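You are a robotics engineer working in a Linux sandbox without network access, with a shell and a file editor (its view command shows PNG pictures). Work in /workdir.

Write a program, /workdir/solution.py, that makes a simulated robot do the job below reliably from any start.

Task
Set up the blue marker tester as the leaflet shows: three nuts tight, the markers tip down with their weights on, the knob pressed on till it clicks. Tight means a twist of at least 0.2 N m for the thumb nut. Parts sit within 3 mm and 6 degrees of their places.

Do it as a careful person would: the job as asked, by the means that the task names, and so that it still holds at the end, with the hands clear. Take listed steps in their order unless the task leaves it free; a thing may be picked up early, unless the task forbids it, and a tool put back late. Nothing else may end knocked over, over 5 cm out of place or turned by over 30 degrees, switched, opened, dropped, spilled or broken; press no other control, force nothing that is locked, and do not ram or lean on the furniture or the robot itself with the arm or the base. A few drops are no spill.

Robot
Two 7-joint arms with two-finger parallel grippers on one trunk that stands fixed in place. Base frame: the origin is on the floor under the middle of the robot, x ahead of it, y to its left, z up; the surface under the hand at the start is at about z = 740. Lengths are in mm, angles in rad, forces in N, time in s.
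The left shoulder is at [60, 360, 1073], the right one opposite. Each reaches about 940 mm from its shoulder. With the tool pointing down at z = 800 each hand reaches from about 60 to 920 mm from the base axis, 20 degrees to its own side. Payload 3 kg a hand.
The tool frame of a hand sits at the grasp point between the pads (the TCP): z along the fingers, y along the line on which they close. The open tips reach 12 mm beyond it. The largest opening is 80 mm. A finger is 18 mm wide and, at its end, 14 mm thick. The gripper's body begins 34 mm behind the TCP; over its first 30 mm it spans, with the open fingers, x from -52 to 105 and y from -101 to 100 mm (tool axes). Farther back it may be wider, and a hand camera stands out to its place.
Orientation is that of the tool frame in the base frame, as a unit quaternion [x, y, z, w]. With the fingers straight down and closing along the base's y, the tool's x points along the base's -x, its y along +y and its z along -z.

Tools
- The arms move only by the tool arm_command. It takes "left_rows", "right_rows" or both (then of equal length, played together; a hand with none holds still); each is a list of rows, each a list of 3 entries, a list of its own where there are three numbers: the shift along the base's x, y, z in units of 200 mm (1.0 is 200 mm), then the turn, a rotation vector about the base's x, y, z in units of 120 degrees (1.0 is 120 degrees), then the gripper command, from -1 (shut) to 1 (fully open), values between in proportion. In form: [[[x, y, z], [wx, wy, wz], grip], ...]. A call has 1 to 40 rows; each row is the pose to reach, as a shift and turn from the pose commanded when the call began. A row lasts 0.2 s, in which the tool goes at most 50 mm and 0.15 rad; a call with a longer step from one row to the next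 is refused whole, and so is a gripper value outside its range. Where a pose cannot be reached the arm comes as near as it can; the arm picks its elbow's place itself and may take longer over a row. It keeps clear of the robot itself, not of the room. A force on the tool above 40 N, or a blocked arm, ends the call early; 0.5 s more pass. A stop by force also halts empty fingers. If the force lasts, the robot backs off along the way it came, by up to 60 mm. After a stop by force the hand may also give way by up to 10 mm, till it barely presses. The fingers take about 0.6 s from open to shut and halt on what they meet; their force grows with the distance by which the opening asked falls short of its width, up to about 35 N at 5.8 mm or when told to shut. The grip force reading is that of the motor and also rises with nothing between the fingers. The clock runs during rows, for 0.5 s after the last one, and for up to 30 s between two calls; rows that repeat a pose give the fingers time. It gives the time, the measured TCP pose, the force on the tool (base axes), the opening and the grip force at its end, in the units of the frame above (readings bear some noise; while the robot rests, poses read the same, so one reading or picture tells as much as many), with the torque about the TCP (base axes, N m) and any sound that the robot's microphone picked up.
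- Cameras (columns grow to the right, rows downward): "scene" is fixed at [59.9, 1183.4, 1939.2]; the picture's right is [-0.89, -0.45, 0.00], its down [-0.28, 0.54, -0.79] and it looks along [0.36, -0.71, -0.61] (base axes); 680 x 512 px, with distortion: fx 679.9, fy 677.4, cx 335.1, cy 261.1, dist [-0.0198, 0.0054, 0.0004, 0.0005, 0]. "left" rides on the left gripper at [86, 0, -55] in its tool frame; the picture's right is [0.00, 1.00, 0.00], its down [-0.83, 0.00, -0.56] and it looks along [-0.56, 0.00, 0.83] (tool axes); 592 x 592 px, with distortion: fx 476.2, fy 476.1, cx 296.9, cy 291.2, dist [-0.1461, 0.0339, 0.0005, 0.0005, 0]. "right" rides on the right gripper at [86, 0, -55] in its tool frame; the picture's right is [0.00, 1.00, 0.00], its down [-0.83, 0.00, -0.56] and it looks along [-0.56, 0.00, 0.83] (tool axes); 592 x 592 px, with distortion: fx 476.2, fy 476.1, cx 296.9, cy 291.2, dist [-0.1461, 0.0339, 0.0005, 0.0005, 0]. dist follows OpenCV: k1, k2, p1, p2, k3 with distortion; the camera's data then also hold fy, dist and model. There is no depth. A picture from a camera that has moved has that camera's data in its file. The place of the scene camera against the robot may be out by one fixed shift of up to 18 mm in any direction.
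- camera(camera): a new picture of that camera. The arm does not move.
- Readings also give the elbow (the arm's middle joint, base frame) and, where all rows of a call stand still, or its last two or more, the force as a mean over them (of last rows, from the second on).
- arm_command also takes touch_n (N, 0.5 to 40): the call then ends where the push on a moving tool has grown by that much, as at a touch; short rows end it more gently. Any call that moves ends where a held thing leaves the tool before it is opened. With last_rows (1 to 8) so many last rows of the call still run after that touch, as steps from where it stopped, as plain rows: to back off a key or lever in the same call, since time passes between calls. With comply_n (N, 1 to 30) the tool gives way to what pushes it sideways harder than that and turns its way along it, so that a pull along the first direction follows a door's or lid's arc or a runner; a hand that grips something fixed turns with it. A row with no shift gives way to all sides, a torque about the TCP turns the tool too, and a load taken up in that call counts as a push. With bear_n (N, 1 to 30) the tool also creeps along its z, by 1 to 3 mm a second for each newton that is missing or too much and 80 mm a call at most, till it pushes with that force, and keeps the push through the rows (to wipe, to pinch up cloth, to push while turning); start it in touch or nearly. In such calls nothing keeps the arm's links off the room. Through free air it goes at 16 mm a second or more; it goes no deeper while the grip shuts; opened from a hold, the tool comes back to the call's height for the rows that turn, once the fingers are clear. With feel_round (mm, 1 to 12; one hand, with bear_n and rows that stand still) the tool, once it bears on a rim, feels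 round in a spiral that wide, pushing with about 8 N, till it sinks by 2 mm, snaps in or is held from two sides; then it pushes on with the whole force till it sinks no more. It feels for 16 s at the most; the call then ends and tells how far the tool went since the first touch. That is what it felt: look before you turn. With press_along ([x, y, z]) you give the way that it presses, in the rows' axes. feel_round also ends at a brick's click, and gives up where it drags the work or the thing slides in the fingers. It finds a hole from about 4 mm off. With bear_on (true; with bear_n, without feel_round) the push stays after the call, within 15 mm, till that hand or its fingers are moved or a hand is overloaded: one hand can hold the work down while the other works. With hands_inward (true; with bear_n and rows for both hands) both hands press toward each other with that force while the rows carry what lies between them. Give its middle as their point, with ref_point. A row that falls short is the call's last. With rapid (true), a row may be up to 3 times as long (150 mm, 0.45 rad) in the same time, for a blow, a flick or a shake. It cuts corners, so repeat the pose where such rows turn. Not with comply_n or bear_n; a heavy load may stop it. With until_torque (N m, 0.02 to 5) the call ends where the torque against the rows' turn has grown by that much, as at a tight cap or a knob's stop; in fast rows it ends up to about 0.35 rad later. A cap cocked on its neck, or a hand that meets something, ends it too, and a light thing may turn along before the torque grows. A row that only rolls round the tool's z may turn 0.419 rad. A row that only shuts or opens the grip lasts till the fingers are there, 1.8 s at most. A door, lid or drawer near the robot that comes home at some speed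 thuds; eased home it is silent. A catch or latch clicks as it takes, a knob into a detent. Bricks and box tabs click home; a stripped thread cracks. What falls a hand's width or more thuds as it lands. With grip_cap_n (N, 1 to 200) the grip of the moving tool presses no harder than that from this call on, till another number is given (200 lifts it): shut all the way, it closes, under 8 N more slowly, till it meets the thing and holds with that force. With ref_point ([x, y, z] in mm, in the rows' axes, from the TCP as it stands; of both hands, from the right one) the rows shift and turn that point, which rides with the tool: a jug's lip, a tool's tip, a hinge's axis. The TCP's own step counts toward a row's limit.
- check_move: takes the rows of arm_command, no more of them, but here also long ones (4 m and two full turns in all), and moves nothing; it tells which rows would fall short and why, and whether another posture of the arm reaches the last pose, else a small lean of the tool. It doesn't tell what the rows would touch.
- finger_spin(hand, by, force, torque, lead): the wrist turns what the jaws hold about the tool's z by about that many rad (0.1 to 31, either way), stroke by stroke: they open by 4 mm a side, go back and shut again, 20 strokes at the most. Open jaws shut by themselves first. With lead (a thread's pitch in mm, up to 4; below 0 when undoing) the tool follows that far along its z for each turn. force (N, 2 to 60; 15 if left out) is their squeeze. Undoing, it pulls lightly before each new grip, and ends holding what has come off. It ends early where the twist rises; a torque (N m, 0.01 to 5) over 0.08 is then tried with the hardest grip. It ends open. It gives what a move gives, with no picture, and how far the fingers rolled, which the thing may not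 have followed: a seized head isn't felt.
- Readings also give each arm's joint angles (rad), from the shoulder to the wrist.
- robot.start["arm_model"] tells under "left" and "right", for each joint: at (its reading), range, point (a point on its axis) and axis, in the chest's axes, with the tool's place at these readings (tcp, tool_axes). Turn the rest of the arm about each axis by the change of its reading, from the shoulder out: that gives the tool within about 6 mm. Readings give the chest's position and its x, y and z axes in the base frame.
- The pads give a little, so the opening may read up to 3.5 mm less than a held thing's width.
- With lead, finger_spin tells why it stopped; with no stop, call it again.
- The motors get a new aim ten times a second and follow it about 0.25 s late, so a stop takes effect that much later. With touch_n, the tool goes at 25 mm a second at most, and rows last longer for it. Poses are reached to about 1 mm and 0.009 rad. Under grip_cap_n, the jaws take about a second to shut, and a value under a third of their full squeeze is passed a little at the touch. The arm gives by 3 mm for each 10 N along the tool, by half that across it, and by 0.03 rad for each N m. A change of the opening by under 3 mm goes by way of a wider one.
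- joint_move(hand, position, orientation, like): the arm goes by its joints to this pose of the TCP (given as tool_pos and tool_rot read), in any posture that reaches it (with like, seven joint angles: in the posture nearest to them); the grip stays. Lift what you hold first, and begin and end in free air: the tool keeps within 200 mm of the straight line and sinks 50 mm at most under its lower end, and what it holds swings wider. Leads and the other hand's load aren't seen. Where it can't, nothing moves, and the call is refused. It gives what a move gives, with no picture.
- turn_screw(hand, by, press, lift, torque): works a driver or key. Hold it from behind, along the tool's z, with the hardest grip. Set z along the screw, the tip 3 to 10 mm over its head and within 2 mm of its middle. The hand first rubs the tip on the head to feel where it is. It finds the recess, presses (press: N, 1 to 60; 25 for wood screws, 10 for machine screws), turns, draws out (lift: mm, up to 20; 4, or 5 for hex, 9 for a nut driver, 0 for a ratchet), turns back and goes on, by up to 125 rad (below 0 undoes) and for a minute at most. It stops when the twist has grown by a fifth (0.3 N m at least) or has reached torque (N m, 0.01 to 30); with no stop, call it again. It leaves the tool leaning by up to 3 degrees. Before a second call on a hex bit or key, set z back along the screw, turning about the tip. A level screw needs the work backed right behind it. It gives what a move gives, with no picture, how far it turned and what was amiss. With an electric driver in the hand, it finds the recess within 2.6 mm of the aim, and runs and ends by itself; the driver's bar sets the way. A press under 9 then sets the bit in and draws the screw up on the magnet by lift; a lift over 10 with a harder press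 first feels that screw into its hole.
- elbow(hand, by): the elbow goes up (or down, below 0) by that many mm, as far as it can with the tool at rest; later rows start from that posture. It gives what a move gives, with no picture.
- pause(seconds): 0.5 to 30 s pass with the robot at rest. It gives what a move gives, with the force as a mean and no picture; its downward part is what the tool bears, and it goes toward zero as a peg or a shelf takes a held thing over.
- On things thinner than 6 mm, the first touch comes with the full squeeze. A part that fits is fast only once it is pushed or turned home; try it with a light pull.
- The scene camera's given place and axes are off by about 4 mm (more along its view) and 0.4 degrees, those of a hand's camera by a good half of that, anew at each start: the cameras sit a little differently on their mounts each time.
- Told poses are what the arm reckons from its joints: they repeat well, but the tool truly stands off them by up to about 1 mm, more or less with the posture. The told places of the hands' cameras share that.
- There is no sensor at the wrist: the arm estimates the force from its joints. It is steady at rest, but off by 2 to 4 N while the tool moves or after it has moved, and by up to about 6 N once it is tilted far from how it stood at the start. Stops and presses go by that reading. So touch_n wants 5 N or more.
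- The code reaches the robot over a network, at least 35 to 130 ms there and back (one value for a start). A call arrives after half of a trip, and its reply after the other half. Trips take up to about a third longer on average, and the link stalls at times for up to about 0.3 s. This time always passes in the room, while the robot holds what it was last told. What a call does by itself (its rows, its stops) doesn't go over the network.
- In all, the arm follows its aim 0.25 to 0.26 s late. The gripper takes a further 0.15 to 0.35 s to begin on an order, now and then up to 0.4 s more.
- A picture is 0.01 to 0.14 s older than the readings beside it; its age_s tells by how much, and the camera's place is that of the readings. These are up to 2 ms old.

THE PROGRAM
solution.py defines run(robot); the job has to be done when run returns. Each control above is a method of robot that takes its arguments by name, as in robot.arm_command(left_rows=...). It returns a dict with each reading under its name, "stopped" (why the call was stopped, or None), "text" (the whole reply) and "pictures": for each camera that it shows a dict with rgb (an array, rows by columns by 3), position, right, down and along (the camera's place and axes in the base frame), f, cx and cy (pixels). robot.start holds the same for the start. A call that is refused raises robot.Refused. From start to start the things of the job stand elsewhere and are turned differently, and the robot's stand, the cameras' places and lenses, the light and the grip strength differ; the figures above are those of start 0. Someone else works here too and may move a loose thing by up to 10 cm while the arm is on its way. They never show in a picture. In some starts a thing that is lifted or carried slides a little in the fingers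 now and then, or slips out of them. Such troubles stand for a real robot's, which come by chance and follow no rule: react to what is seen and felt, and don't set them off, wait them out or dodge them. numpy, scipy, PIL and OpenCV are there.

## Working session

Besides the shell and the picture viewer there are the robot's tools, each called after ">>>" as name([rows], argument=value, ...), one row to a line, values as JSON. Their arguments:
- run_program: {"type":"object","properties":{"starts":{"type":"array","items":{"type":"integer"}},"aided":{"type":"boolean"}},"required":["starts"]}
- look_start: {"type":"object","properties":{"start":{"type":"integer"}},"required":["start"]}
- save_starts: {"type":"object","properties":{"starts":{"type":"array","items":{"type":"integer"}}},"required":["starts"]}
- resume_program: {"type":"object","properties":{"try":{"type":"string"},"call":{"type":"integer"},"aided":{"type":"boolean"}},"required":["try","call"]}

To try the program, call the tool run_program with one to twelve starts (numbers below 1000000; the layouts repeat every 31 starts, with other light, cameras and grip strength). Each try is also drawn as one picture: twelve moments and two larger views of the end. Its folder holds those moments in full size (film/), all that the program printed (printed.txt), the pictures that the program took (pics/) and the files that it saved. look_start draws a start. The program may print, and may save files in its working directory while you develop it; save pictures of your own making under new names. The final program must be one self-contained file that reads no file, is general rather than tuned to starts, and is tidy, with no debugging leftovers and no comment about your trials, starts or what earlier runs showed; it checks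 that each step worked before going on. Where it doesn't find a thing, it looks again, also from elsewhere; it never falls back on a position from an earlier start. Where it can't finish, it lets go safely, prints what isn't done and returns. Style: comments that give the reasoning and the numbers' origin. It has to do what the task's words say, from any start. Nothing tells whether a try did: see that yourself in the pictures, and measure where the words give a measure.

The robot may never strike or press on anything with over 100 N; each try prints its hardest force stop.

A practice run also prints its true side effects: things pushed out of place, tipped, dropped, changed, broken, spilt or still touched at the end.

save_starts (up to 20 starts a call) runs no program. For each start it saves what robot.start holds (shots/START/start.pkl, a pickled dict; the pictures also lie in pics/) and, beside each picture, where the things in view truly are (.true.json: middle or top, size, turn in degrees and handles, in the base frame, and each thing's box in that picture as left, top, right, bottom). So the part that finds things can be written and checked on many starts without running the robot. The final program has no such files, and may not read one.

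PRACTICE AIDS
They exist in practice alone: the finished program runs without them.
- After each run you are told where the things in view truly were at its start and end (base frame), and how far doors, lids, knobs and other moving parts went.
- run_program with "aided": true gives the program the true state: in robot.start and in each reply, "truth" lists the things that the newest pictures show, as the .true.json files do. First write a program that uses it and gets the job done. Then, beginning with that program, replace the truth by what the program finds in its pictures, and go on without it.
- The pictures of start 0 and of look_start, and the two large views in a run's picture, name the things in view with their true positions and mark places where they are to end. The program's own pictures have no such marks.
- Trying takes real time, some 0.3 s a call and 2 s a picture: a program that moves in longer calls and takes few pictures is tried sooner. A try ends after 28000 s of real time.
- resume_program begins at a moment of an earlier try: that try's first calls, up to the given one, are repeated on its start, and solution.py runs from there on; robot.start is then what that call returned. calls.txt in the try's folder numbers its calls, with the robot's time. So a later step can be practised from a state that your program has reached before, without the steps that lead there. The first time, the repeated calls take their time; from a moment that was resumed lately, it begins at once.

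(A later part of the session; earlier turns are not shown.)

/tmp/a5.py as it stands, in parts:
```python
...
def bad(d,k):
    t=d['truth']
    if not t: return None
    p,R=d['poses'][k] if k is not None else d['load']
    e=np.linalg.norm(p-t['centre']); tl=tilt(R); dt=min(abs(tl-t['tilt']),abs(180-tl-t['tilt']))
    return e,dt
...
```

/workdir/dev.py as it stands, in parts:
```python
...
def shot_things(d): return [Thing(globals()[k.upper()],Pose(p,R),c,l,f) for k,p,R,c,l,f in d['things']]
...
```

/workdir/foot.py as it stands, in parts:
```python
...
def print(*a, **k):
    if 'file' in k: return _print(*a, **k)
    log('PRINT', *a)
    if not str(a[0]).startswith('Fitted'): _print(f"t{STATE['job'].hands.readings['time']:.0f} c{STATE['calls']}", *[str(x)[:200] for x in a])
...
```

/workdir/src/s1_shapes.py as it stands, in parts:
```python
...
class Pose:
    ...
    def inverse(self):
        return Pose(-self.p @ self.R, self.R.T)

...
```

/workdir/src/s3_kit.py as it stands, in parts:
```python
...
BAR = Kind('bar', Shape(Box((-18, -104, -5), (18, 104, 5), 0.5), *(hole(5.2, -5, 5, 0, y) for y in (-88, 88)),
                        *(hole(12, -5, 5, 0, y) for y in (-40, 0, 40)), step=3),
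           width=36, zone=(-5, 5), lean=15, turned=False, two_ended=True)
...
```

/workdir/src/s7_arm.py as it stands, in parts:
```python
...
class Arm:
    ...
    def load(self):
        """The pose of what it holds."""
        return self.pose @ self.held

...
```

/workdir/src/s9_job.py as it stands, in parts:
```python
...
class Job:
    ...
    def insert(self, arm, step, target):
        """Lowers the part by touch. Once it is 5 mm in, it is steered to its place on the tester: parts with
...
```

View /tmp/o.png

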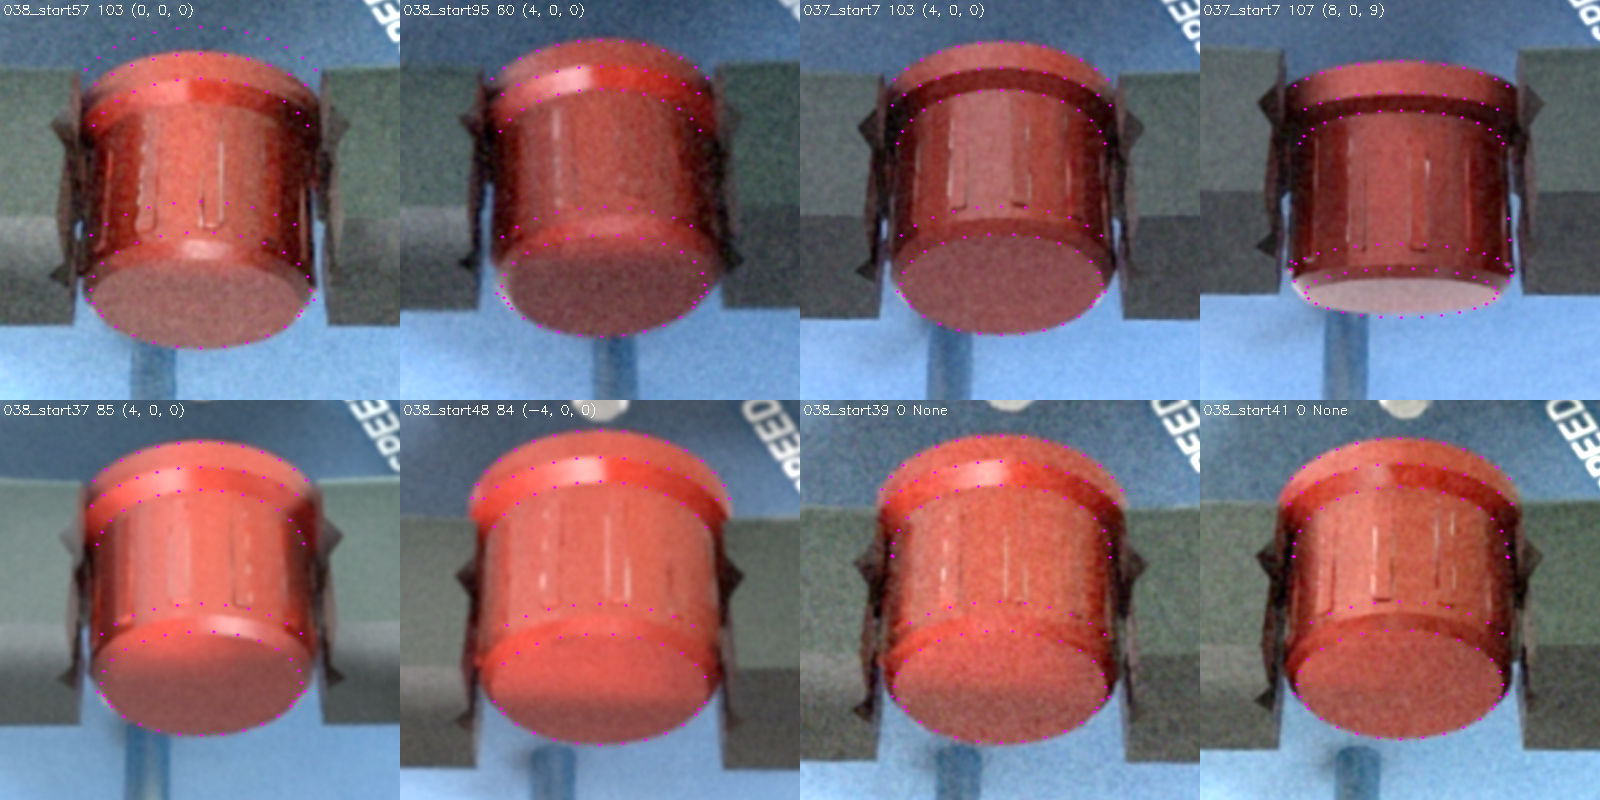

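```bash
cd /workdir && export OMP_NUM_THREADS=1 && cat >> /tmp/a5.py <<'E'
print('----')
def pick2(d,f,ps,maxside=8):
    pr=np.array([0 if k is None else 0.06+0.005*k[1]+0.004*abs(k[2])+(ps*abs(k[0]) if abs(k[0])<=maxside else 9) for k in d['keys']])
    raw=np.array(d['sums'])/max(d['lens']); s=raw*(1-f*pr); k=int(np.argmax(s))
    return (k if raw[k]>0.21 else None),s
for f,ps,ms in ((2,0.01,8),(2,0.005,8),(2.5,0.005,8),(2.5,0.01,8),(2.5,0.01,4),(3,0.005,8),(3,0.005,4),(3,0.0025,8)):
    n=collections.Counter(); kn=[]
    for d in D:
        k,s=pick2(d,f,ps,ms); b=bad(d,k)
        if b: n[d['kind']]+= int(b[0]>2.2 or b[1]>3.5)
        if d['kind']=='knob' and d['run'][-2:] in ('57','t7') and d['call']<110: kn.append(k is not None and d['keys'][k])
    print(f,ps,ms,sum(n.values()),{a:b for a,b in n.items() if b},kn)
E
python /tmp/a5.py | sed -n '/----/,$p'
```

```text
----
2 0.01 8 7 {'marker': 5, 'ring': 2} [(4, 0, 0), (8, 0, 9), (8, 0, 0), False]
2 0.005 8 8 {'marker': 6, 'ring': 2} [(4, 0, 0), (8, 0, 9), (8, 0, 0), False]
2.5 0.005 8 8 {'marker': 6, 'ring': 2} [(4, 0, 0), (8, 0, 9), (8, 0, 0), False]
2.5 0.01 8 7 {'marker': 5, 'ring': 2} [(4, 0, 0), (8, 0, 9), (8, 0, 0), False]
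2.5 0.01 4 7 {'marker': 5, 'ring': 2} [(4, 0, 0), False, (0, 0, 0), False]
3 0.005 8 9 {'marker': 6, 'ring': 2, 'pillar': 1} [(4, 0, 0), (8, 0, 9), (8, 0, 0), False]
3 0.005 4 9 {'marker': 6, 'ring': 2, 'pillar': 1} [(4, 0, 0), False, (0, 0, 0), False]
3 0.0025 8 9 {'marker': 6, 'ring': 2, 'pillar': 1} [(4, 0, 0), (8, 0, 9), (8, 0, 0), False]
```

```bash
cd /workdir && sed -n "880,1130p" runs/038_start59/log.txt | grep -v '^      \. \|before: held\|picture:\|look_past\|drift\|refit\|short\|sight' | cut -c1-250 | head -60
```

```text
[1222.2 c528] examine: marker was [741.9 -89.9 862. ] T0.0 seen [742.3 -89.7 863.1] T0.2 err [ 0.3 -0.7  1.1] trueT0 (0.1s)
[1222.2 c528] STEP the blue marker
[1222.2 c528] PRINT Fitted the blue marker.
[1222.2 c528] ASIDE weight
[1222.2 c528] TAKE weight [ 555.2 -115.9  753. ] T90.0 right price 39.5 pitch 125 at [  4.    0.  -11.1] open 40 pick [ 549.1 -106.7  757. ] lean 35 yaw 124 place [ 490.9 -101.3  757. ] lean 35 yaw 75
[1234.8 c530] examine: weight was [ 555.2 -115.9  753. ] T90.0 seen [ 556.1 -115.7  753. ] T90.0 err [1.1 0.3 0. ] trueT90 (0.3s)
[1234.8 c530] plan: [ 576.9 -115.7  865.4] T143.0 -> [ 562.4 -115.7  865.4] T143.0 part to [ 544.1 -115.7] (0.0s)
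[1234.8 c530] PRINT RAKE weight [ 556.1 -115.7  753. ]
[1234.8 c530] TAKE redmarker [ 741.2 -130.   862. ] T1.3 right price 9.2 pitch 37 at [ 0.   0.  55.8] open 30 pick [ 740.6 -131.   917.8] lean 36 yaw 112 place [ 740.6 -131.   917.8] lean 36 yaw 112
[1252.7 c532] examine: marker was [ 741.2 -130.   862. ] T1.3 seen [ 741.7 -130.   863.1] T1.0 err [ 0.7 -0.   1.1] trueT1 (0.1s)
[1261.0 c537] plan: [ 576.9 -116.   865.2] T143.0 -> [ 562.4 -116.   865.2] T143.0 part to [ 544.1 -115.7] (0.0s)
[1265.3 c539] examine: weight was [ 556.1 -115.7  753. ] T90.0 seen [ 555.1 -116.2  753. ] T90.0 err [ 0.1 -0.2  0. ] trueT90 (0.4s)
[1285.5 c549] examine: marker was [ 742.  -129.9  862. ] T0.0 seen [ 742.6 -130.2  863. ] T0.4 err [ 0.6 -0.2  1. ] trueT0 (0.1s)
[1285.5 c549] STEP the red marker
[1285.5 c549] PRINT Fitted the red marker.
[1285.5 c549] ASIDE weight
[1285.5 c549] TAKE weight [ 555.1 -116.2  753. ] T90.0 right price 39.5 pitch 125 at [  4.    0.  -11.1] open 40 pick [ 548.9 -107.   757. ] lean 35 yaw 124 place [ 490.9 -109.3  757. ] lean 35 yaw 75
[1297.3 c551] examine: weight was [ 555.1 -116.2  753. ] T90.0 seen [ 556.1 -115.6  753. ] T90.0 err [1.1 0.4 0. ] trueT90 (0.2s)
[1297.3 c551] plan: [ 576.9 -115.6  865.4] T143.0 -> [ 562.4 -115.6  865.4] T143.0 part to [ 544.1 -115.6] (0.0s)
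[1297.3 c551] PRINT RAKE weight [ 556.1 -115.6  753. ]
[1297.3 c551] TAKE redmarker [ 742.  -129.9  862. ] T0.0 right price 9.3 pitch 37 at [ 0.   0.  55.8] open 30 pick [ 742.  -129.9  917.8] lean 37 yaw 113 place [ 742.  -129.9  917.8] lean 37 yaw 113
[1315.3 c553] examine: marker was [ 742.  -129.9  862. ] T0.0 seen [ 742.4 -130.3  863. ] T0.4 err [ 0.4 -0.3  1. ] trueT0 (0.1s)
[1323.5 c558] plan: [ 576.8 -115.9  865.6] T143.0 -> [ 562.3 -115.9  865.6] T143.0 part to [ 544.1 -115.6] (0.0s)
[1327.8 c560] examine: weight was [ 556.1 -115.6  753. ] T90.0 seen [ 555.4 -115.9  753. ] T90.0 err [0.4 0.1 0. ] trueT90 (0.5s)
[1348.6 c570] examine: marker was [ 742.  -129.9  862. ] T0.0 seen [ 742.3 -129.9  862.7] T0.2 err [0.3 0.1 0.7] trueT0 (0.1s)
[1348.6 c570] STEP the red marker
[1348.6 c570] PRINT Fitted the red marker.
[1348.6 c570] ASIDE weight
[1348.6 c570] TAKE weight [ 555.4 -115.9  753. ] T90.0 right price 39.5 pitch 125 at [  4.    0.  -11.1] open 40 pick [ 549.2 -106.7  757. ] lean 35 yaw 124 place [ 490.9 -101.3  757. ] lean 35 yaw 75
[1361.1 c572] examine: weight was [ 555.4 -115.9  753. ] T90.0 seen [ 556.  -115.7  753. ] T90.0 err [1.  0.3 0. ] trueT90 (0.2s)
[1361.1 c572] plan: [ 576.8 -115.7  865.4] T143.0 -> [ 562.3 -115.7  865.4] T143.0 part to [ 544.  -115.7] (0.0s)
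[1361.1 c572] PRINT RAKE weight [ 556.  -115.7  753. ]
[1361.1 c572] TAKE redmarker [ 742.  -129.9  862. ] T0.0 right price 9.3 pitch 37 at [ 0.   0.  55.8] open 30 pick [ 742.  -129.9  917.8] lean 37 yaw 113 place [ 742.  -129.9  917.8] lean 37 yaw 113
[1379.9 c574] examine: marker was [ 742.  -129.9  862. ] T0.0 seen [ 742.5 -130.   863. ] T0.1 err [0.5 0.  1. ] trueT0 (0.1s)
[1388.1 c579] plan: [ 576.8 -115.7  865. ] T143.0 -> [ 562.3 -115.7  865. ] T143.0 part to [ 544.  -115.7] (0.0s)
[1392.4 c581] examine: weight was [ 556.  -115.7  753. ] T90.0 seen [ 555.2 -116.   753. ] T90.0 err [0.2 0.  0. ] trueT90 (0.5s)
[1412.1 c591] examine: marker was [ 742.  -129.9  862. ] T0.0 seen [ 741.6 -130.   862.9] T0.4 err [0.6 0.  0.9] trueT0 (0.1s)
[1412.1 c591] STEP the red marker
[1412.1 c591] PRINT Fitted the red marker.
[1412.1 c591] ASIDE weight
[1412.1 c591] TAKE weight [ 555.2 -116.   753. ] T90.0 right price 33.5 pitch 125 at [  4.    0.  -11.1] open 40 pick [ 548.9 -106.9  757. ] lean 35 yaw 125 place [ 490.9 -101.3  757. ] lean 35 yaw 75
[1422.1 c593] examine: weight was [ 555.2 -116.   753. ] T90.0 seen [ 555.9 -115.7  753. ] T90.0 err [0.9 0.3 0. ] trueT90 (0.2s)
[1422.1 c593] plan: [ 576.7 -115.7  865.4] T143.0 -> [ 562.2 -115.7  865.4] T143.0 part to [ 543.9 -115.7] (0.0s)
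[1422.1 c593] PRINT RAKE weight [ 555.9 -115.7  753. ]
[1422.1 c593] TAKE redmarker [ 742.  -129.9  862. ] T0.0 right price 9.3 pitch 37 at [ 0.   0.  55.8] open 30 pick [ 742.  -129.9  917.8] lean 37 yaw 113 place [ 742.  -129.9  917.8] lean 37 yaw 113
[1441.0 c595] examine: marker was [ 742.  -129.9  862. ] T0.0 seen [ 741.3 -130.1  863.2] T0.4 err [ 0.3 -0.1  1.2] trueT0 (0.1s)
[1449.2 c600] plan: [ 576.4 -116.9  865.7] T143.0 -> [ 561.9 -116.9  865.7] T143.0 part to [ 543.9 -115.7] (0.0s)
[1453.5 c602] examine: weight was [ 555.9 -115.7  753. ] T90.0 seen [ 555.3 -115.7  753. ] T90.0 err [0.3 0.3 0. ] trueT90 (0.4s)
[1473.9 c612] examine: marker was [ 742.  -129.9  862. ] T0.0 seen [ 742.1 -129.9  863.2] T0.4 err [0.1 0.1 1.2] trueT0 (0.1s)
[1473.9 c612] STEP the red marker
[1473.9 c612] PRINT Fitted the red marker.
[1473.9 c612] ASIDE weight
[1473.9 c612] TAKE weight [ 555.3 -115.7  753. ] T90.0 right price 39.5 pitch 125 at [  4.    0.  -11.1] open 40 pick [ 549.  -106.6  757. ] lean 35 yaw 124 place [ 490.9 -101.3  757. ] lean 35 yaw 75
[1486.5 c614] examine: weight was [ 555.3 -115.7  753. ] T90.0 seen [ 555.5 -116.   753. ] T90.0 err [0.5 0.  0. ] trueT90 (0.3s)
[1498.5 c620] PRINT Looking again: the weight slipped out of the right hand.
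[1524.3 c641] take_stock: 
    tester [699.9 -90.  780. ] T0.0
    board [669.4 119.5 750. ] T0.0
    weight [419.7 125.7 754. ] T0.0
    weight [776.5 239.8 754. ] T0.0
```

```bash
cd /workdir && sed -n 130,470p src/s6_plan.py
```

```text
    leans, yaws, _ = lean_and_roll(side, np.array([start.p, end.p]), np.array([start.R, end.R]))
    weights = np.c_[1 - shares, shares]
    return weights @ [start.p, end.p], turn(weights @ leans) @ turn(np.outer(weights @ yaws, UP)) @ DOWN


def sweep(side, start, end):
    """The mm and the radians between two tool poses."""
    leans, yaws, _ = lean_and_roll(side, np.array([start.p, end.p]), np.array([start.R, end.R]))
    return np.linalg.norm(end.p - start.p), np.linalg.norm(leans[1] - leans[0]) + abs(yaws[1] - yaws[0])


def hop(room, side, start, end, shut, wide, load):
    """The lowest way up, across and down that keeps 14 mm above everything: the mm by which it is out
    of reach, and its two corners."""
    length, angle = sweep(side, start, end)
    shares = np.linspace(0, 1, int(max(length / 12, angle / 0.08)) + 2)
    lifts = np.maximum(room.sinking(side, *between(side, start, end, shares), shut, wide, load)[:, -1] + 14, 0)
    slopes = np.arange(-300, 301, 5.0)
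    firsts = np.max(lifts - slopes[:, None] * shares, axis=1)
    seconds = firsts + slopes
    beyond = sum(np.maximum(stretch(side, pose.p + np.outer(rises, UP), pose.R) - max(SPAN, stretch(side, pose.p, pose.R)), 0)
                 for pose, rises in ((start, firsts), (end, seconds)))
    i = np.argmin(firsts ** 2 + seconds ** 2 + 1e5 * beyond)
    return beyond[i], [start.shifted(firsts[i] * UP), end.shifted(seconds[i] * UP)]


def within_reach(side, pose, span):
    """The pose, drawn toward the shoulder as far as need be."""
    while stretch(side, pose.p, pose.R) > span:
        pose = pose.shifted(2 * unit((shoulder(side) - pose.p) * [1, 1, 0]))
    return pose


def route(room, side, start, end, *bulk):
    """The corners of a free way. Where the arm can't rise high enough for the straight one, it goes round
    by a point nearer to its shoulder."""
    beyond, corners = hop(room, side, start, end, *bulk)
    for distance, angle, anchor in itertools.product((60, 130), (0, 45, -45, 90, -90), (end, start)):
        if beyond < 1:
            break
        via = anchor.shifted(about_z(angle) @ unit((shoulder(side) - anchor.p) * [1, 1, 0]) * distance)
        (one, there), (other, on) = hop(room, side, start, via, *bulk), hop(room, side, via, end, *bulk)
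        if one + other < beyond and stretch(side, via.p, via.R) < SPAN:
            beyond, corners = one + other, there + on
    return [within_reach(side, corner, SPAN + 2) for corner in corners]


def vantage(room, relief, side, tool, opening, centre, earlier=(), load=None):
    """A pose near the tool's, turned like it or with the fingers straight down, from which the camera
    sees a place from close by, past the things round it, and from another side than the earlier views.
    A hand with a load stays turned as it is, and has only the upper part of its picture free."""
    upright = turn(UP * lean_and_roll(side, tool.p, tool.R)[1]) @ DOWN
    turns, rows = ((tool.R, upright), (-0.1, 0.05, 0.2, 0.35)) if load is None else ((tool.R,), (-0.4, -0.25, -0.1, 0.05))
    rays = unit([(x, y, 1) for x in (-0.35, 0, 0.35) for y in rows])
    Rs = np.array([R for R in turns for _ in range(4 * len(rays))])
    sights = np.concatenate([distance * rays @ (R @ NOMINAL_MOUNT.R).T for R in turns for distance in (150, 190, 240, 300)])
    ps = centre - sights - Rs @ NOMINAL_MOUNT.p
    worth = np.array([np.mean(~relief.hides(centre + 0.2 * BALL * [1, 1, -1], centre - sight)) for sight in sights])
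    worth -= np.linalg.norm(ps - tool.p, axis=1) / 600 + 3 * np.maximum(unit(sights)[:, 2] + 0.72, 0)
    for view in earlier:
        worth += np.minimum(np.linalg.norm(unit(sights) - unit(centre - view.eye), axis=1), 0.6)
    worth -= 9 * (stretch(side, ps, Rs) > SPAN) + 9 * (room.sinking(side, ps, Rs, opening, opening, load, every=3)[:, -1] > -8)
    i = np.argmax(worth)
    return Pose(ps[i], Rs[i]) if worth[i] > -5 else within_reach(side, tool.shifted(60 * UP), SPAN)


# ---------------------------------------------------------------- grasps

@dataclass(eq=False)
class Grasp:
    tool: Pose    # in the part's frame
    pitch: float  # degrees between the fingers and the part's axis
    price: float


@functools.cache
def grasps(kind):
    """Ways to pinch a part across its axis, the surest first: those in which the pads cover much of it."""
    low, high = kind.zone
    axis = np.outer(np.arange(low + 0.25, high, 0.5), UP)
    across = Pose(R=about_z(90 * (kind is BAR)))
    skin = across.inverse()(kind.shape.skin(4))
    pitches = [3, 6, 10, 15, 20, 25, 31, 37, 42, 47, 55]
    pitches += [72, 90, 108] * (kind not in (DISC, BAR)) + [125, 133, 140, 160, 175] * (kind in SMALL_KINDS)
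    found = []
    for pitch in [0, *pitches, *np.negative(pitches).tolist()]:
        R = turn([0, np.radians(pitch), 0]) @ DOWN
        # The finger tips' corners are 12 mm beyond the grasp point and 9 mm beside it. They must clear
        # the table, whether the part stands on it, lies on it or is upside down.
        along, aside = np.abs(R[[2, 0]]) @ [9, 0, 12] + 1.8
        spread = np.array([0, 2.5, 5, 9, 13, 16.2, -4])
        if abs(pitch) < 60:
            heights = (DISC_FACE if kind is DISC else max(kind.bottom, high - 38)) + along + spread
        else:
            heights = kind.top - along - spread if abs(pitch) > 120 else (low + high) / 2 + np.array([0, -4, 4])
        asides = (0, -20, 20) if kind is BAR else (0, np.sign(pitch) * (aside + 0.2 - kind.width / 2))[:1 + (28 < abs(pitch) < 150)]
        for height, aside in itertools.product(heights, asides):
            tool = Pose([aside, 0, height], R)
            # The pads reach from -9 to 9 across the fingers and from -7.5 to 10 along them.
            x, _, z = tool.inverse()(axis + [aside * (kind is BAR), 0, 0]).T
            covered = 0.5 * np.count_nonzero((np.abs(x) < 8.5) & (z > -7.5) & (z < 10))
            inside = tool.inverse()(skin)
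            if covered >= 4.5 and not (HAND.holds(inside - 4 * UP).any() or
                                       fingers(kind.width + 2, kind.width + 14).holds(inside - 1.5 * UP).any()):
                found.append(Grasp(across @ tool, pitch, 6 * (1 - min(covered / min(high - low, 15), 1)) ** 1.5 + abs(aside) / 10))
    return sorted(found, key=lambda grasp: grasp.price)


def yaws_about(pose, angles, tool):
    frames = pose.R @ turn(np.outer(np.radians(angles), UP))
    return frames @ tool.p + pose.p, frames @ tool.R


def round_about(kind, pose, tool):
    """The tool poses that hold a part this way, from all the sides from which it is alike. If it lies, one of
    them has both fingers at the same height."""
    above = np.degrees(np.arctan2(pose.R[2, 1], pose.R[2, 0])) if kind.turned and 4 < pose.tilt < 176 else 0
    return yaws_about(pose, above + np.arange(0, 360, 7.5 if kind.turned else 180), tool)


def ends_of(thing):
    """The poses that a thing can be taken to have: one that is alike at both ends has two."""
    poses = [thing.pose] + [thing.pose @ Pose(R=DOWN)] * thing.kind.two_ended
    return [pose for pose in poses if not thing.kind.two_ended or pose.tilt < 115]


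@dataclass
class Plan:
    price: float
    picking: float  # the pick's share of the price
    side: str
    grasp: Grasp
    pick: Pose
    opening: float
    place: Pose

    @property
    def source(self):
        return self.pick @ self.grasp.tool.inverse()

    @property
    def target(self):
        return self.place @ self.grasp.tool.inverse()


def plan_move(room, thing, rests, sides=SIDES):
    """The best way to take a thing and set it down, or None. rests gives, for a grasp, groups of tool poses
    in which it may be set down, each with a price and the height from which it has to come."""
    kind, best, options = thing.kind, None, []
    for grasp, side, part in itertools.product(grasps(kind), sides, ends_of(thing)):
        ps, Rs = round_about(kind, part, grasp.tool)
        if Rs[:, 2, 2].min() > -0.55 or (side, grasp.pitch) in thing.barred:
            continue
        picks = ps, Rs, posture_prices(side, ps, Rs, 60)
        for extra, ps, Rs, rise in rests(grasp) if np.isfinite(picks[2].min()) else ():
            places = ps, Rs, posture_prices(side, ps, Rs, rise)
            options.append((grasp.price + extra + picks[2].min() + places[2].min(), extra, side, grasp, picks, places))
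    for least, extra, side, grasp, picks, places in sorted(options, key=lambda option: option[0]):
        bound = best.price - 0.2 if best else 99
        if least >= bound:
            break
        bound -= grasp.price + extra
        picking, pick, opening = room.cheapest(side, *picks, kind.width, kind.width + np.array([14, 7]), bound - places[2].min())
        if pick:
            placing, place, _ = room.cheapest(side, *places, kind.width, [kind.width + RELEASE], bound - picking)
            if place:
                best = Plan(grasp.price + extra + picking + placing, picking, side, grasp, pick, opening, place)
    return best


def seated_at(kind, goal, rise):
    """For plan_move: the part is to be fitted at the goal."""
    return lambda grasp: [((grasp.pitch / 30) ** 2, *round_about(kind, goal, grasp.tool), rise)] * (abs(grasp.pitch) <= kind.lean)


def at_rest(kind, pose):
    """How a part that is let go in this pose comes to rest on the table."""
    axis = unit(pose.axis * ([1, 1, 0] if 45 < pose.tilt < 135 else UP))
    height = TABLE + (underside(kind, axis) if kind.turned else -kind.bottom)
    return Pose(pose.p, swing(pose.axis, axis) @ pose.R).at_height(height)


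def can_be_raised(room, kind, spot, headings, sides):
    """Whether a part that lies at the spot with these headings can be taken to stand it up. For that the
    hand leans halfway toward the part's top, with the camera on its upper side."""
    grasp = next(grasp for grasp in grasps(kind) if grasp.pitch == -47 and grasp.tool.p[0])
    ps, Rs = yaws_about(Pose([*spot, TABLE + kind.width / 2]), headings, Pose(R=turn([0, np.pi / 2, 0])) @ grasp.tool)
    return np.any([(posture_prices(side, ps, Rs, 60) < 6) & (room.sinking(
        side, ps, Rs, kind.width, kind.width + 14, every=3)[:, 2] <= 0) for side in sides], axis=0)


def on_table(room, thing, spots, goal):
    """For plan_move: the part is to stand at one of the spots. One that lies or is upside down may need
    stages for that, and a marker can only lie. Let go within 15 degrees of a rest, a short part rocks into it."""
    kind = thing.kind
    now = min(pose.tilt for pose in ends_of(thing))
    stages = [(90, 0)] if kind is MARKER else [(0, 0), (90, 20), (180, 40)][:1 + (now > 45) + (now > 135)]
    places = []
    for (attitude, extra), (price, spot, yaws) in itertools.product(stages, spots):
        stays = attitude > 0 and abs(attitude - now) < 45
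        price += extra + 10 * thing.moves * stays
        if attitude == 90:
            ready = can_be_raised(room, kind, spot, yaws, SIDES if kind in SMALL_KINDS else [nearer_side(goal)])
            places += [(90, price, spot, yaws[ready]), (90, price + 12 + 12 * stays, spot, yaws[~ready])]
        else:
            places.append((attitude, price, spot, yaws))

    def rests(grasp):
        sign = 1 if grasp.pitch > 0 else -1
        for attitude, price, spot, yaws in places:
            off = abs(grasp.pitch) - attitude
            for slant, drop in itertools.product((0, 8, 15)[:3 if abs(off) > 30 and kind in SMALL_KINDS else 1], (0, 3)):
                if len(yaws) and abs(off) - slant < 56 and (drop == 0 or abs(grasp.pitch) > 30):
                    R = turn([0, -sign * np.radians(attitude + np.sign(off) * slant), 0])
                    height = TABLE + drop + (underside(kind, R[:, 2]) if kind.turned else -kind.bottom)
                    yield (price + (off / 30) ** 2 + slant / 4 + drop,
                           *yaws_about(Pose([*spot, height]), yaws + 180 * (sign > 0), Pose(R=R) @ grasp.tool), 40)
    return rests


def free_spots(relief, kind, near, goal):
    """Bare places for a part, with a price and the yaws at which it fits there: the best one that both hands
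    reach, and the best one for the hand that is nearer to the goal. What the hand must pass over is kept away."""
    clear, tall = relief.clearance(TABLE + 1), relief.clearance(TABLE + 39)
    cells = CELLS[::4, ::4].reshape(-1, 2)
    distances = np.array([np.linalg.norm(cells - shoulder(side)[:2], axis=-1) for side in SIDES])
    nearer = list(SIDES).index(nearer_side(goal))
    long = kind in (BAR, MARKER)
    found = []
    for price, distance in (0, distances.max(0)), (1, distances[nearer]):
        able = cells[(distance < 740) & (distances.min(0) > 400) & (cells[:, 0] > 430)]
        choices = []
        for yaw in (0, 45, 90, 135) if long else (0,):
            along = about_z(yaw)[:2, int(kind is BAR)] * long
            spine = able[:, None] + np.linspace(-1, 1, 15)[:, None] * along * (kind.size - kind.width / 2)
            gap = clear[cell_of(spine)].min(1) - (kind.width / 2 if long else kind.size)
            worth = np.minimum(gap, 38) + 0.2 * np.minimum(tall[cell_of(able)], 130) - 0.02 * np.linalg.norm(able - near[:2], axis=1)
            i = np.argmax(worth - 99 * (gap < 6))
            choices.append((price + (64 - worth[i]) / 10 + 99 * (gap[i] < 6), able[i], np.arange(yaw, 360, 180 if long else 15)))
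        found += sorted(choices, key=lambda choice: choice[0])[:2]
    return found


def plan_strokes(room, nut):
    """The hand that turns a nut best, its first pose, and the degrees that it can then turn clockwise."""
    best = 0, None, None, 0
    for side, pitch in itertools.product(SIDES, (0, 3, -3, 6, -6, 10, -10, 15, -15)):
        R = turn([0, np.radians(pitch), 0]) @ DOWN
        ps, Rs = round_about(NUT, nut, Pose([0, 0, 7.8 + abs(pitch) / 8], R))
        roll = lean_and_roll(side, ps, Rs)[2]
        free = (np.abs(roll) < np.radians(116)) & (stretch(side, ps + 15 * UP, Rs) < SPAN)
        if free.any():
            free[free] = room.sinking(side, ps[free], Rs[free], NUT.width, NUT.width + RELEASE)[:, 2] <= 0
        for is_free, run in itertools.groupby(np.argsort(-roll), key=lambda i: free[i]):
            run = list(run)
            angle = 7.5 * (len(run) - 1)
            # Only a hand that stands straight on the nut may roll fast.
            worth = angle / (1 + 0.3 * abs(pitch)) * is_free
            if worth > best[0]:
                best = worth, side, Pose(ps[run[0]], Rs[run[0]]), angle
    return best[1:]


# ---------------------------------------------------------------- raking

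class Rake:
    """A marker in the hand reaches 110 mm beyond the fingers, into gaps and over the rack. It hooks a part
    by its hole or pushes it from behind. held: the marker's pose in the tool frame."""
    WAYS = np.array([about_z(angle)[:2, 0] for angle in range(0, 360, 15)])
    BACKLASH = 2.5  # mm that the marker goes before it meets the part

    def __init__(self, relief, side, held, thing):
        self.side, self.room, self.start = side, Room(relief), thing.pose.p[:2]
        kind, floor = thing.kind, thing.skin(4)[:, 2].min()
        hooks = kind in (RING, NUT, BUSH) and not 25 < thing.pose.tilt < 155
        # The marker's nose is 5.3 mm in radius. A pushed part veers off, so it is looked at after 30 mm.
        self.behind = 0 if hooks else kind.width / 2 + 5.3 + self.BACKLASH
        self.lengths = (14, 40, 80) if hooks else (12, 20, 30)
        self.height = floor + (7 if hooks and kind is NUT else 3.5)
        self.gaps = relief.clearance(floor + 2) - kind.width / 2
        near = np.min([np.linalg.norm(CELLS - shoulder(side)[:2], axis=-1) for side in SIDES], axis=0)
        open_ground = (self.gaps > 17) & (relief.clearance(TABLE + 39) > 60) & (near < 780)
        self.distances = cv2.distanceTransform((~open_ground).astype(np.uint8), cv2.DIST_L2, 5) * CELL
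        self.arrived = open_ground[cell_of(self.start)]
        slants = np.repeat([0, 12, 24], 24)
        markers = [Pose(R=about_z(15 * i) @ turn([0, np.radians(slant), 0])) for i, slant in enumerate(slants)]
        tools = [marker @ Pose(-MARKER.bottom * UP) @ held.inverse() for marker in markers]
        self.overhangs = np.array([marker.axis[:2] for marker in markers]) * (thing.skin(4)[:, 2].max() - self.height)
        self.ps, self.Rs = np.array([tool.p for tool in tools]), np.array([tool.R for tool in tools])
        self.extras, self.load = slants * (0.25 if hooks else 0.7), held(MARKER.shape.skin(4))
        self.prices = functools.cache(self.prices_at)

    def prices_at(self, x, y):
        """What speaks against each way of holding the marker with its tip here."""
        ps = self.ps + [x, y, self.height]
        prices = self.extras + posture_prices(self.side, ps, self.Rs, 40)
        able = np.isfinite(prices)
        if able.any():
            sinking = self.room.sinking(self.side, ps[able], self.Rs[able], MARKER.width, MARKER.width, self.load, every=3)
            prices[able] += Room.PRICES[(sinking <= 0).sum(1)]
        return prices

    def tips(self, start, end):
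        way = unit(np.subtract(end, start))
        return start - way * self.behind, end - way * (self.behind - self.BACKLASH)

    def plan(self):
        """Searches for the cheapest strokes that take the part to open ground. Gives the tool poses at the
        ends of the first one and the part's place after it, or None."""
        steps = np.arange(2, self.lengths[-1] + 1, 2)
        queue, done = [(0, 0, (tuple(self.start),), None)], set()
        while queue and len(done) < 1500:
            _, spent, places, first = heapq.heappop(queue)
            here = np.array(places[-1])
            if tuple(here // 4) in done:
                continue
            if len(places) > 1:
                tips = self.tips(places[-2], here)
                prices = np.max([self.prices(*np.round(tip / 2) * 2) for tip in np.linspace(*tips, 3)], axis=0)
                # A marker that leans far over the part would come down on top of it.
                prices[self.overhangs @ unit(here - places[-2]) > 7] = np.inf
                i = np.argmin(prices)
                if np.isinf(prices[i]):
                    continue
                spent += prices[i] / 5
                first = first or (*(Pose(self.ps[i] + [*tip, self.height], self.Rs[i]) for tip in tips), here)
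                if not self.distances[cell_of(here)]:
                    return first
            done.add(tuple(here // 4))
            paths = here + self.WAYS[:, None] * steps[:, None]
            gaps = self.gaps[cell_of(paths)]
            # The map errs on the safe side, so a part may graze a wall, at a price. One that lies against or
            # on something must move away from it.
            free = np.minimum.accumulate(gaps >= np.minimum(self.gaps[cell_of(here)] - 1 + 0.4 * steps, -5), axis=1)
            rubbing = np.cumsum(np.clip(4 - gaps, 0, 6) / 40 + np.clip(-1.5 - gaps, 0, 3.5) / 4, axis=1)
            for way, length in itertools.product(range(len(self.WAYS)), self.lengths):
                if free[way, (k := length // 2 - 1)]:
                    price = spent + 3 + length / 50 + rubbing[way, k]
                    guess = 6 * self.distances[cell_of(paths[way, k])] / self.lengths[-1]
                    heapq.heappush(queue, (price + guess, price, (*places, tuple(paths[way, k])), first))
        return None
```

```bash
cd /workdir && export OMP_NUM_THREADS=1 && cat > /tmp/a6.py <<'E'
import sys; sys.path.insert(0,'/workdir')
from dev import *
for run in sorted(glob.glob('/workdir/runs/038_start*/shots.pkl')):
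    S=pickle.load(open(run,'rb')); d=S['shots'][-1]; th=shot_things(d)
    if d['step']<15: continue
    bar=[t for t in th if t.kind is BAR][0]; T=th[0].pose
    rel=T.inverse()@bar.pose
    ends=sorted([rel([0,y,0]) for y in (88,-88)],key=lambda p:-p[1])
    print(run[18:26],'left',(ends[0]-[42,88,75])[:2],'right',(ends[1]-[42,-88,75])[:2], 'tester',T.p, round(T.yaw,2))
E
python /tmp/a6.py; grep -n "STEP the bar" -A32 runs/038_start41/log.txt | grep -v "before: held\|picture" | cut -c1-200 | tail -22; cat /tmp/ed.py
```

```text
start37/ left [0.61 0.43] right [-0.03  0.43] tester [749.76 -90.38 780.  ] 0.08
start39/ left [0.4 0.1] right [-0.07  0.1 ] tester [700.66 -89.91 780.  ] 0.17
start41/ left [ 0.22 -0.42] right [ 0.05 -0.42] tester [ 749.53 -139.38  780.  ] -0.0
start42/ left [ 0.72 -0.11] right [-0.28 -0.1 ] tester [ 700.35 -190.25  780.  ] 0.01
start48/ left [-0.22  0.26] right [-0.21  0.26] tester [ 700.29 -139.9   780.  ] -0.04
start51/ left [ 0.45 -0.34] right [-0.4  -0.34] tester [ 750.36 -139.06  780.  ] 0.01
start57/ left [-0.31 -0.29] right [-0.68 -0.29] tester [700.47 -90.03 780.  ] 0.0
start58/ left [ 0.7  -0.07] right [-0.42 -0.06] tester [ 749.09 -140.58  780.  ] -0.08
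start59/ left [0.31 0.47] right [0.08 0.47] tester [699.9  -89.96 780.  ] 0.09
start9/s left [ 0.5  -0.05] right [-0.21 -0.05] tester [699.8  -89.73 780.  ] 0.05
start95/ left [-0.5  -0.19] right [-0.07 -0.19] tester [ 699.96 -239.23  780.  ] -0.17
384-      . 502.4 c204 r n2  p[516.2, -240.5, 781.9] F[0.8, -1.6, 0.0] T[0.07, -0.01, -0.09] w50.2 g0 e1278  
385-      . 504.6 c205 r n8 {'touch_n': 8} p[516.5, -241.7, 753.7] F[1.1, -2.5, -0.1] T[0.0, -0.02, -0.17] w50.2 g0 e1260  
386-      . 506.3 c206 r n1  p[516.5, -241.8, 753.7] F[1.5, -0.8, 0.8] T[-0.27, 0.08, -0.19] w35.9 g25 e1260  
387-      . 507.6 c207 r n4  p[516.1, -241.8, 771.0] F[0.9, -2.7, -1.2] T[0.07, 0.14, -0.16] w35.9 g26 e1270  
388-      . 511.0 c208 r n14  p[791.6, -139.5, 902.0] F[2.5, -1.5, -1.0] T[0.19, 0.18, -0.14] w35.9 g26 e1172  
391-[ 511.0 c209] look_past_load: held [-1.2 -0.   8.7] load [ 791.6 -138.4  893.3] T0.3 err [-0.4  0.6 -0.7] trueT0 (0.6s)
392-[ 511.0 c209] drift: [-0.2 -0.1 -0.2] yaw 0.07 (0.1s)
393-[ 511.0 c209] sight: goal [ 791.4 -139.4  854.8] mouth [ 791.4 -139.4  869.8] (0.1s)
394-      . 512.9 c210 r n3  p[791.6, -140.6, 887.9] F[1.1, -1.0, -1.0] T[-0.06, -0.03, -0.26] w35.9 g26 e1168  
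395-      . 514.6 c211 r n6 {'touch_n': 8} p[791.3, -140.2, 865.9] F[1.9, -1.5, -1.6] T[0.1, 0.07, -0.21] w35.9 g26 e1157  
396-      . 515.9 c212 r n3 {'touch_n': 8} p[791.7, -140.9, 863.4] F[1.4, -1.6, 1.8] T[0.08, 0.13, -0.02] w35.9 g26 e1157 stopped in row 3 (right hand): the force on the tool changed by as much as was
397-[ 515.9 c212] short: False [ 0.3 -0.3 -0.1] (0.0s)
398-[ 515.9 c212] short: False [ 0.3 -0.3 -0.1] (0.0s)
399-      . 517.2 c213 r n1  p[791.7, -140.9, 863.4] F[1.8, -2.0, 1.4] T[0.03, 0.2, -0.08] w46.8 g0 e1157  
400-      . 518.6 c214 r n4  p[791.4, -140.8, 883.1] F[1.4, -1.3, 0.1] T[-0.03, 0.01, -0.31] w46.8 g0 e1167  
401-      . 520.0 c215 r n4  p[791.1, -143.7, 919.9] F[0.2, -0.5, 1.6] T[-0.06, 0.02, 0.02] w46.8 g0 e1183  
403-[ 520.0 c216] refit: bar [ 791.5 -139.6  854.7] T0.3 score 0.64 (0.1s)
404-[ 520.0 c216] examine: bar was [ 791.5 -139.4  855. ] T0.0 seen [ 791.5 -139.6  854.7] T0.3 err [-0.5  0.4 -0.3] trueT0 (0.1s)
405-[ 520.0 c216] PRINT Fitted the bar.
406-[ 520.0 c216] STEP the left nut
407-[ 520.0 c216] TAKE nut [496.1  35.9 747.5] T0.0 right price 0.7 pitch -3 at [0.  0.  9.3] open 40 pick [496.1  35.9 756.8] lean 3 yaw 90 place [791.5 -51.4 883.8] lean 3 yaw 60
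408-      . 522.6 c217 r n9  p[496.1, 31.7, 812.0] F[2.0, -1.4, 0.6] T[0.07, 0.13, -0.08] w39.8 g0 e1250  
def sub(path, old, new):
    path='/workdir/src/'+path+'.py' if '.' not in path else path
    s=open(path).read(); assert s.count(old)==1,(path,old[:60],s.count(old)); open(path,'w').write(s.replace(old,new))
def span(path, start, end, new):
    path='/workdir/src/'+path+'.py' if '.' not in path else path
    s=open(path).read(); assert s.count(start)==1,(start,s.count(start)); a=s.index(start); b=s.index(end,a) if end else len(s)
    open(path,'w').write(s[:a]+new+s[b:])
```

```bash
cd /workdir && n=$(grep -n "G c +0.2 +0.4 | t -0.6 -0.1 | t +0.1" runs/038_start59/log.txt | cut -d: -f1); sed -n "$n,$((n+40))p" runs/038_start59/log.txt | grep -v 'picture:' | cut -c1-220; sed -n 1,130p src/s6_plan.py | grep -n "RELEASE\|SPAN =" | head
```

```text
[1561.0 c648] PRINT G c +0.2 +0.4 | t -0.6 -0.1 | t +0.1 +0.5 | t -0.0 -0.1
[1561.0 c648] gauge: None (2.3s)
[1561.0 c648] TAKE weight [776.5 239.8 754. ] T0.0 left price 1.2 pitch -3 at [0.  0.  5.3] open 40 pick [776.5 239.8 759.3] lean 3 yaw 300 place [741.8 -49.9 933.3] lean 3 yaw 300
      . 1568.0 c649 r n12  p[399.6, -479.4, 1059.5] F[-0.2, -1.2, -1.1] T[0.31, 0.09, 0.09] w79.8 g0 e1305  
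      . 1572.5 c650 l n19  p[774.2, 243.6, 818.1] F[-0.7, -0.3, -0.4] T[0.13, -0.16, -0.06] w39.8 g0 e1189  
[1572.5 c651] examine: weight was [776.5 239.8 754. ] T0.0 seen [775.9 241.2 754. ] T0.0 err [-1.1  1.2 -0. ] trueT0 (0.3s)
      . 1574.9 c652 l n7  p[776.7, 241.3, 788.1] F[-1.3, -1.7, -0.9] T[0.29, -0.19, 0.0] w39.8 g0 e1173  
      . 1575.9 c653 l n2  p[775.5, 241.4, 787.0] F[-2.1, -1.8, -0.1] T[0.27, -0.19, 0.05] w39.8 g0 e1173  
      . 1578.2 c654 l n8 {'touch_n': 8} p[776.1, 240.8, 759.2] F[-0.9, 0.9, 1.8] T[0.05, -0.2, 0.04] w39.8 g0 e1154  
      . 1579.2 c655 l n1  p[776.1, 240.8, 759.1] F[-1.1, 0.7, 1.9] T[0.04, -0.24, 0.05] w25.2 g44 e1154  
      . 1580.6 c656 l n4  p[775.7, 240.7, 776.9] F[0.8, -1.3, -0.3] T[0.27, -0.07, -0.2] w25.2 g44 e1165  
      . 1584.3 c657 l n15  p[742.0, -50.3, 965.8] F[0.8, -0.4, -2.3] T[0.13, 0.23, -0.05] w25.2 g44 e1170  
[1584.3 c657]    before: held [0.7 0.  5.1] [741.8 -49.9 960.7] T0.3
[1584.3 c658] look_past_load: held [0.9 0.  5.2] load [741.7 -49.8 960.5] T0.7 err [-0.3  0.2 -0.5] trueT0 (0.2s)
[1584.3 c658] drift: [-0.5  0.6 -0.2] yaw -0.10 (0.1s)
[1584.3 c658] sight: goal [741.4 -49.4 927.8] mouth [741.  -49.6 927.8] (0.1s)
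      . 1586.0 c659 l n3  p[740.9, -49.9, 951.4] F[0.9, 0.8, -0.8] T[0.08, 0.07, 0.03] w25.2 g44 e1174  
      . 1587.6 c660 l n5 {'touch_n': 8} p[742.5, -50.0, 935.6] F[1.8, 0.4, -0.6] T[0.01, 0.21, -0.01] w25.2 g44 e1165  
[1587.6 c660] levering: [[0.26, 0.43, 1.2], [-1.92, 1.79, 1.2], [0.26, 0.43, 1.2], [-1.55, -1.36, 1.2]] (0.0s)
      . 1588.6 c661 l n2 {'touch_n': 8} p[741.8, -48.7, 934.4] F[2.1, -0.2, -2.4] T[0.13, 0.17, -0.02] w25.2 g44 e1169  
      . 1589.7 c662 l n2 {'touch_n': 8} p[739.2, -48.7, 934.0] F[1.1, 1.1, -1.1] T[0.08, 0.09, -0.02] w25.2 g44 e1168  
      . 1590.7 c663 l n2 {'touch_n': 8} p[742.2, -49.2, 934.7] F[-0.3, 0.8, 0.2] T[-0.03, 0.0, -0.1] w25.2 g44 e1166  
      . 1591.7 c664 l n2 {'touch_n': 8} p[739.8, -51.3, 934.1] F[-0.2, 0.6, 0.6] T[0.04, 0.01, -0.03] w25.2 g44 e1165  
[1591.7 c664] short: False [-1.8 -1.5  1. ] (0.0s)
[1591.7 c664] short: False [-1.8 -1.5  1. ] (0.0s)
      . 1593.0 c665 l n1  p[739.9, -51.2, 934.3] F[-0.6, 0.8, 1.5] T[0.09, -0.04, -0.06] w36.4 g0 e1165  
      . 1594.4 c666 l n4  p[740.2, -51.3, 954.4] F[-0.1, -0.7, 0.3] T[0.1, -0.1, -0.03] w36.4 g0 e1170  
      . 1596.5 c667 l n7  p[738.1, -43.0, 991.9] F[1.8, 0.6, 1.4] T[0.15, 0.19, -0.04] w36.4 g0 e1188  
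[1596.5 c668] refit: weight [740.2 -50.1 928. ] T0.4 score 0.10 (0.0s)
      . 1598.0 c669 l n3  p[707.8, -90.2, 997.8] F[1.1, 2.5, 1.2] T[-0.21, 0.01, -0.13] w36.4 g0 e1167  
[1598.0 c670] refit: weight [736.2 -52.5 928. ] T0.5 score 0.32 (0.0s)
[1598.0 c670] examine: weight was [741.8 -49.9 928. ] T0.0 seen [736.2 -52.5 928. ] T0.5 err [-0.8  1.5  1. ] trueT5 (0.2s)
[1598.0 c670] PRINT Fitted the left weight.
[1598.0 c670] STEP the middle weight
[1598.0 c670] TAKE weight [419.7 125.7 754. ] T0.0 right price 1.0 pitch 0 at [0.  0.  4.8] open 40 pick [419.7 125.7 758.8] lean 0 yaw 98 place [741.9 -89.9 932.8] lean 0 yaw 75
      . 1603.8 c671 l n16  p[399.5, 479.3, 1059.7] F[-1.6, -2.3, -2.3] T[0.34, -0.38, -0.01] w36.4 g0 e1373  
      . 1607.8 c672 r n16  p[419.9, 121.4, 818.0] F[0.0, -0.4, -1.4] T[0.3, -0.11, 0.16] w39.8 g0 e1204  
9:WRIST_BACK, WRIST_ASIDE, UPPER_ARM, FOREARM, SPAN = 207, 88, 327, 393, 715
10:RELEASE = 10  # mm by which the fingers open to let go
```

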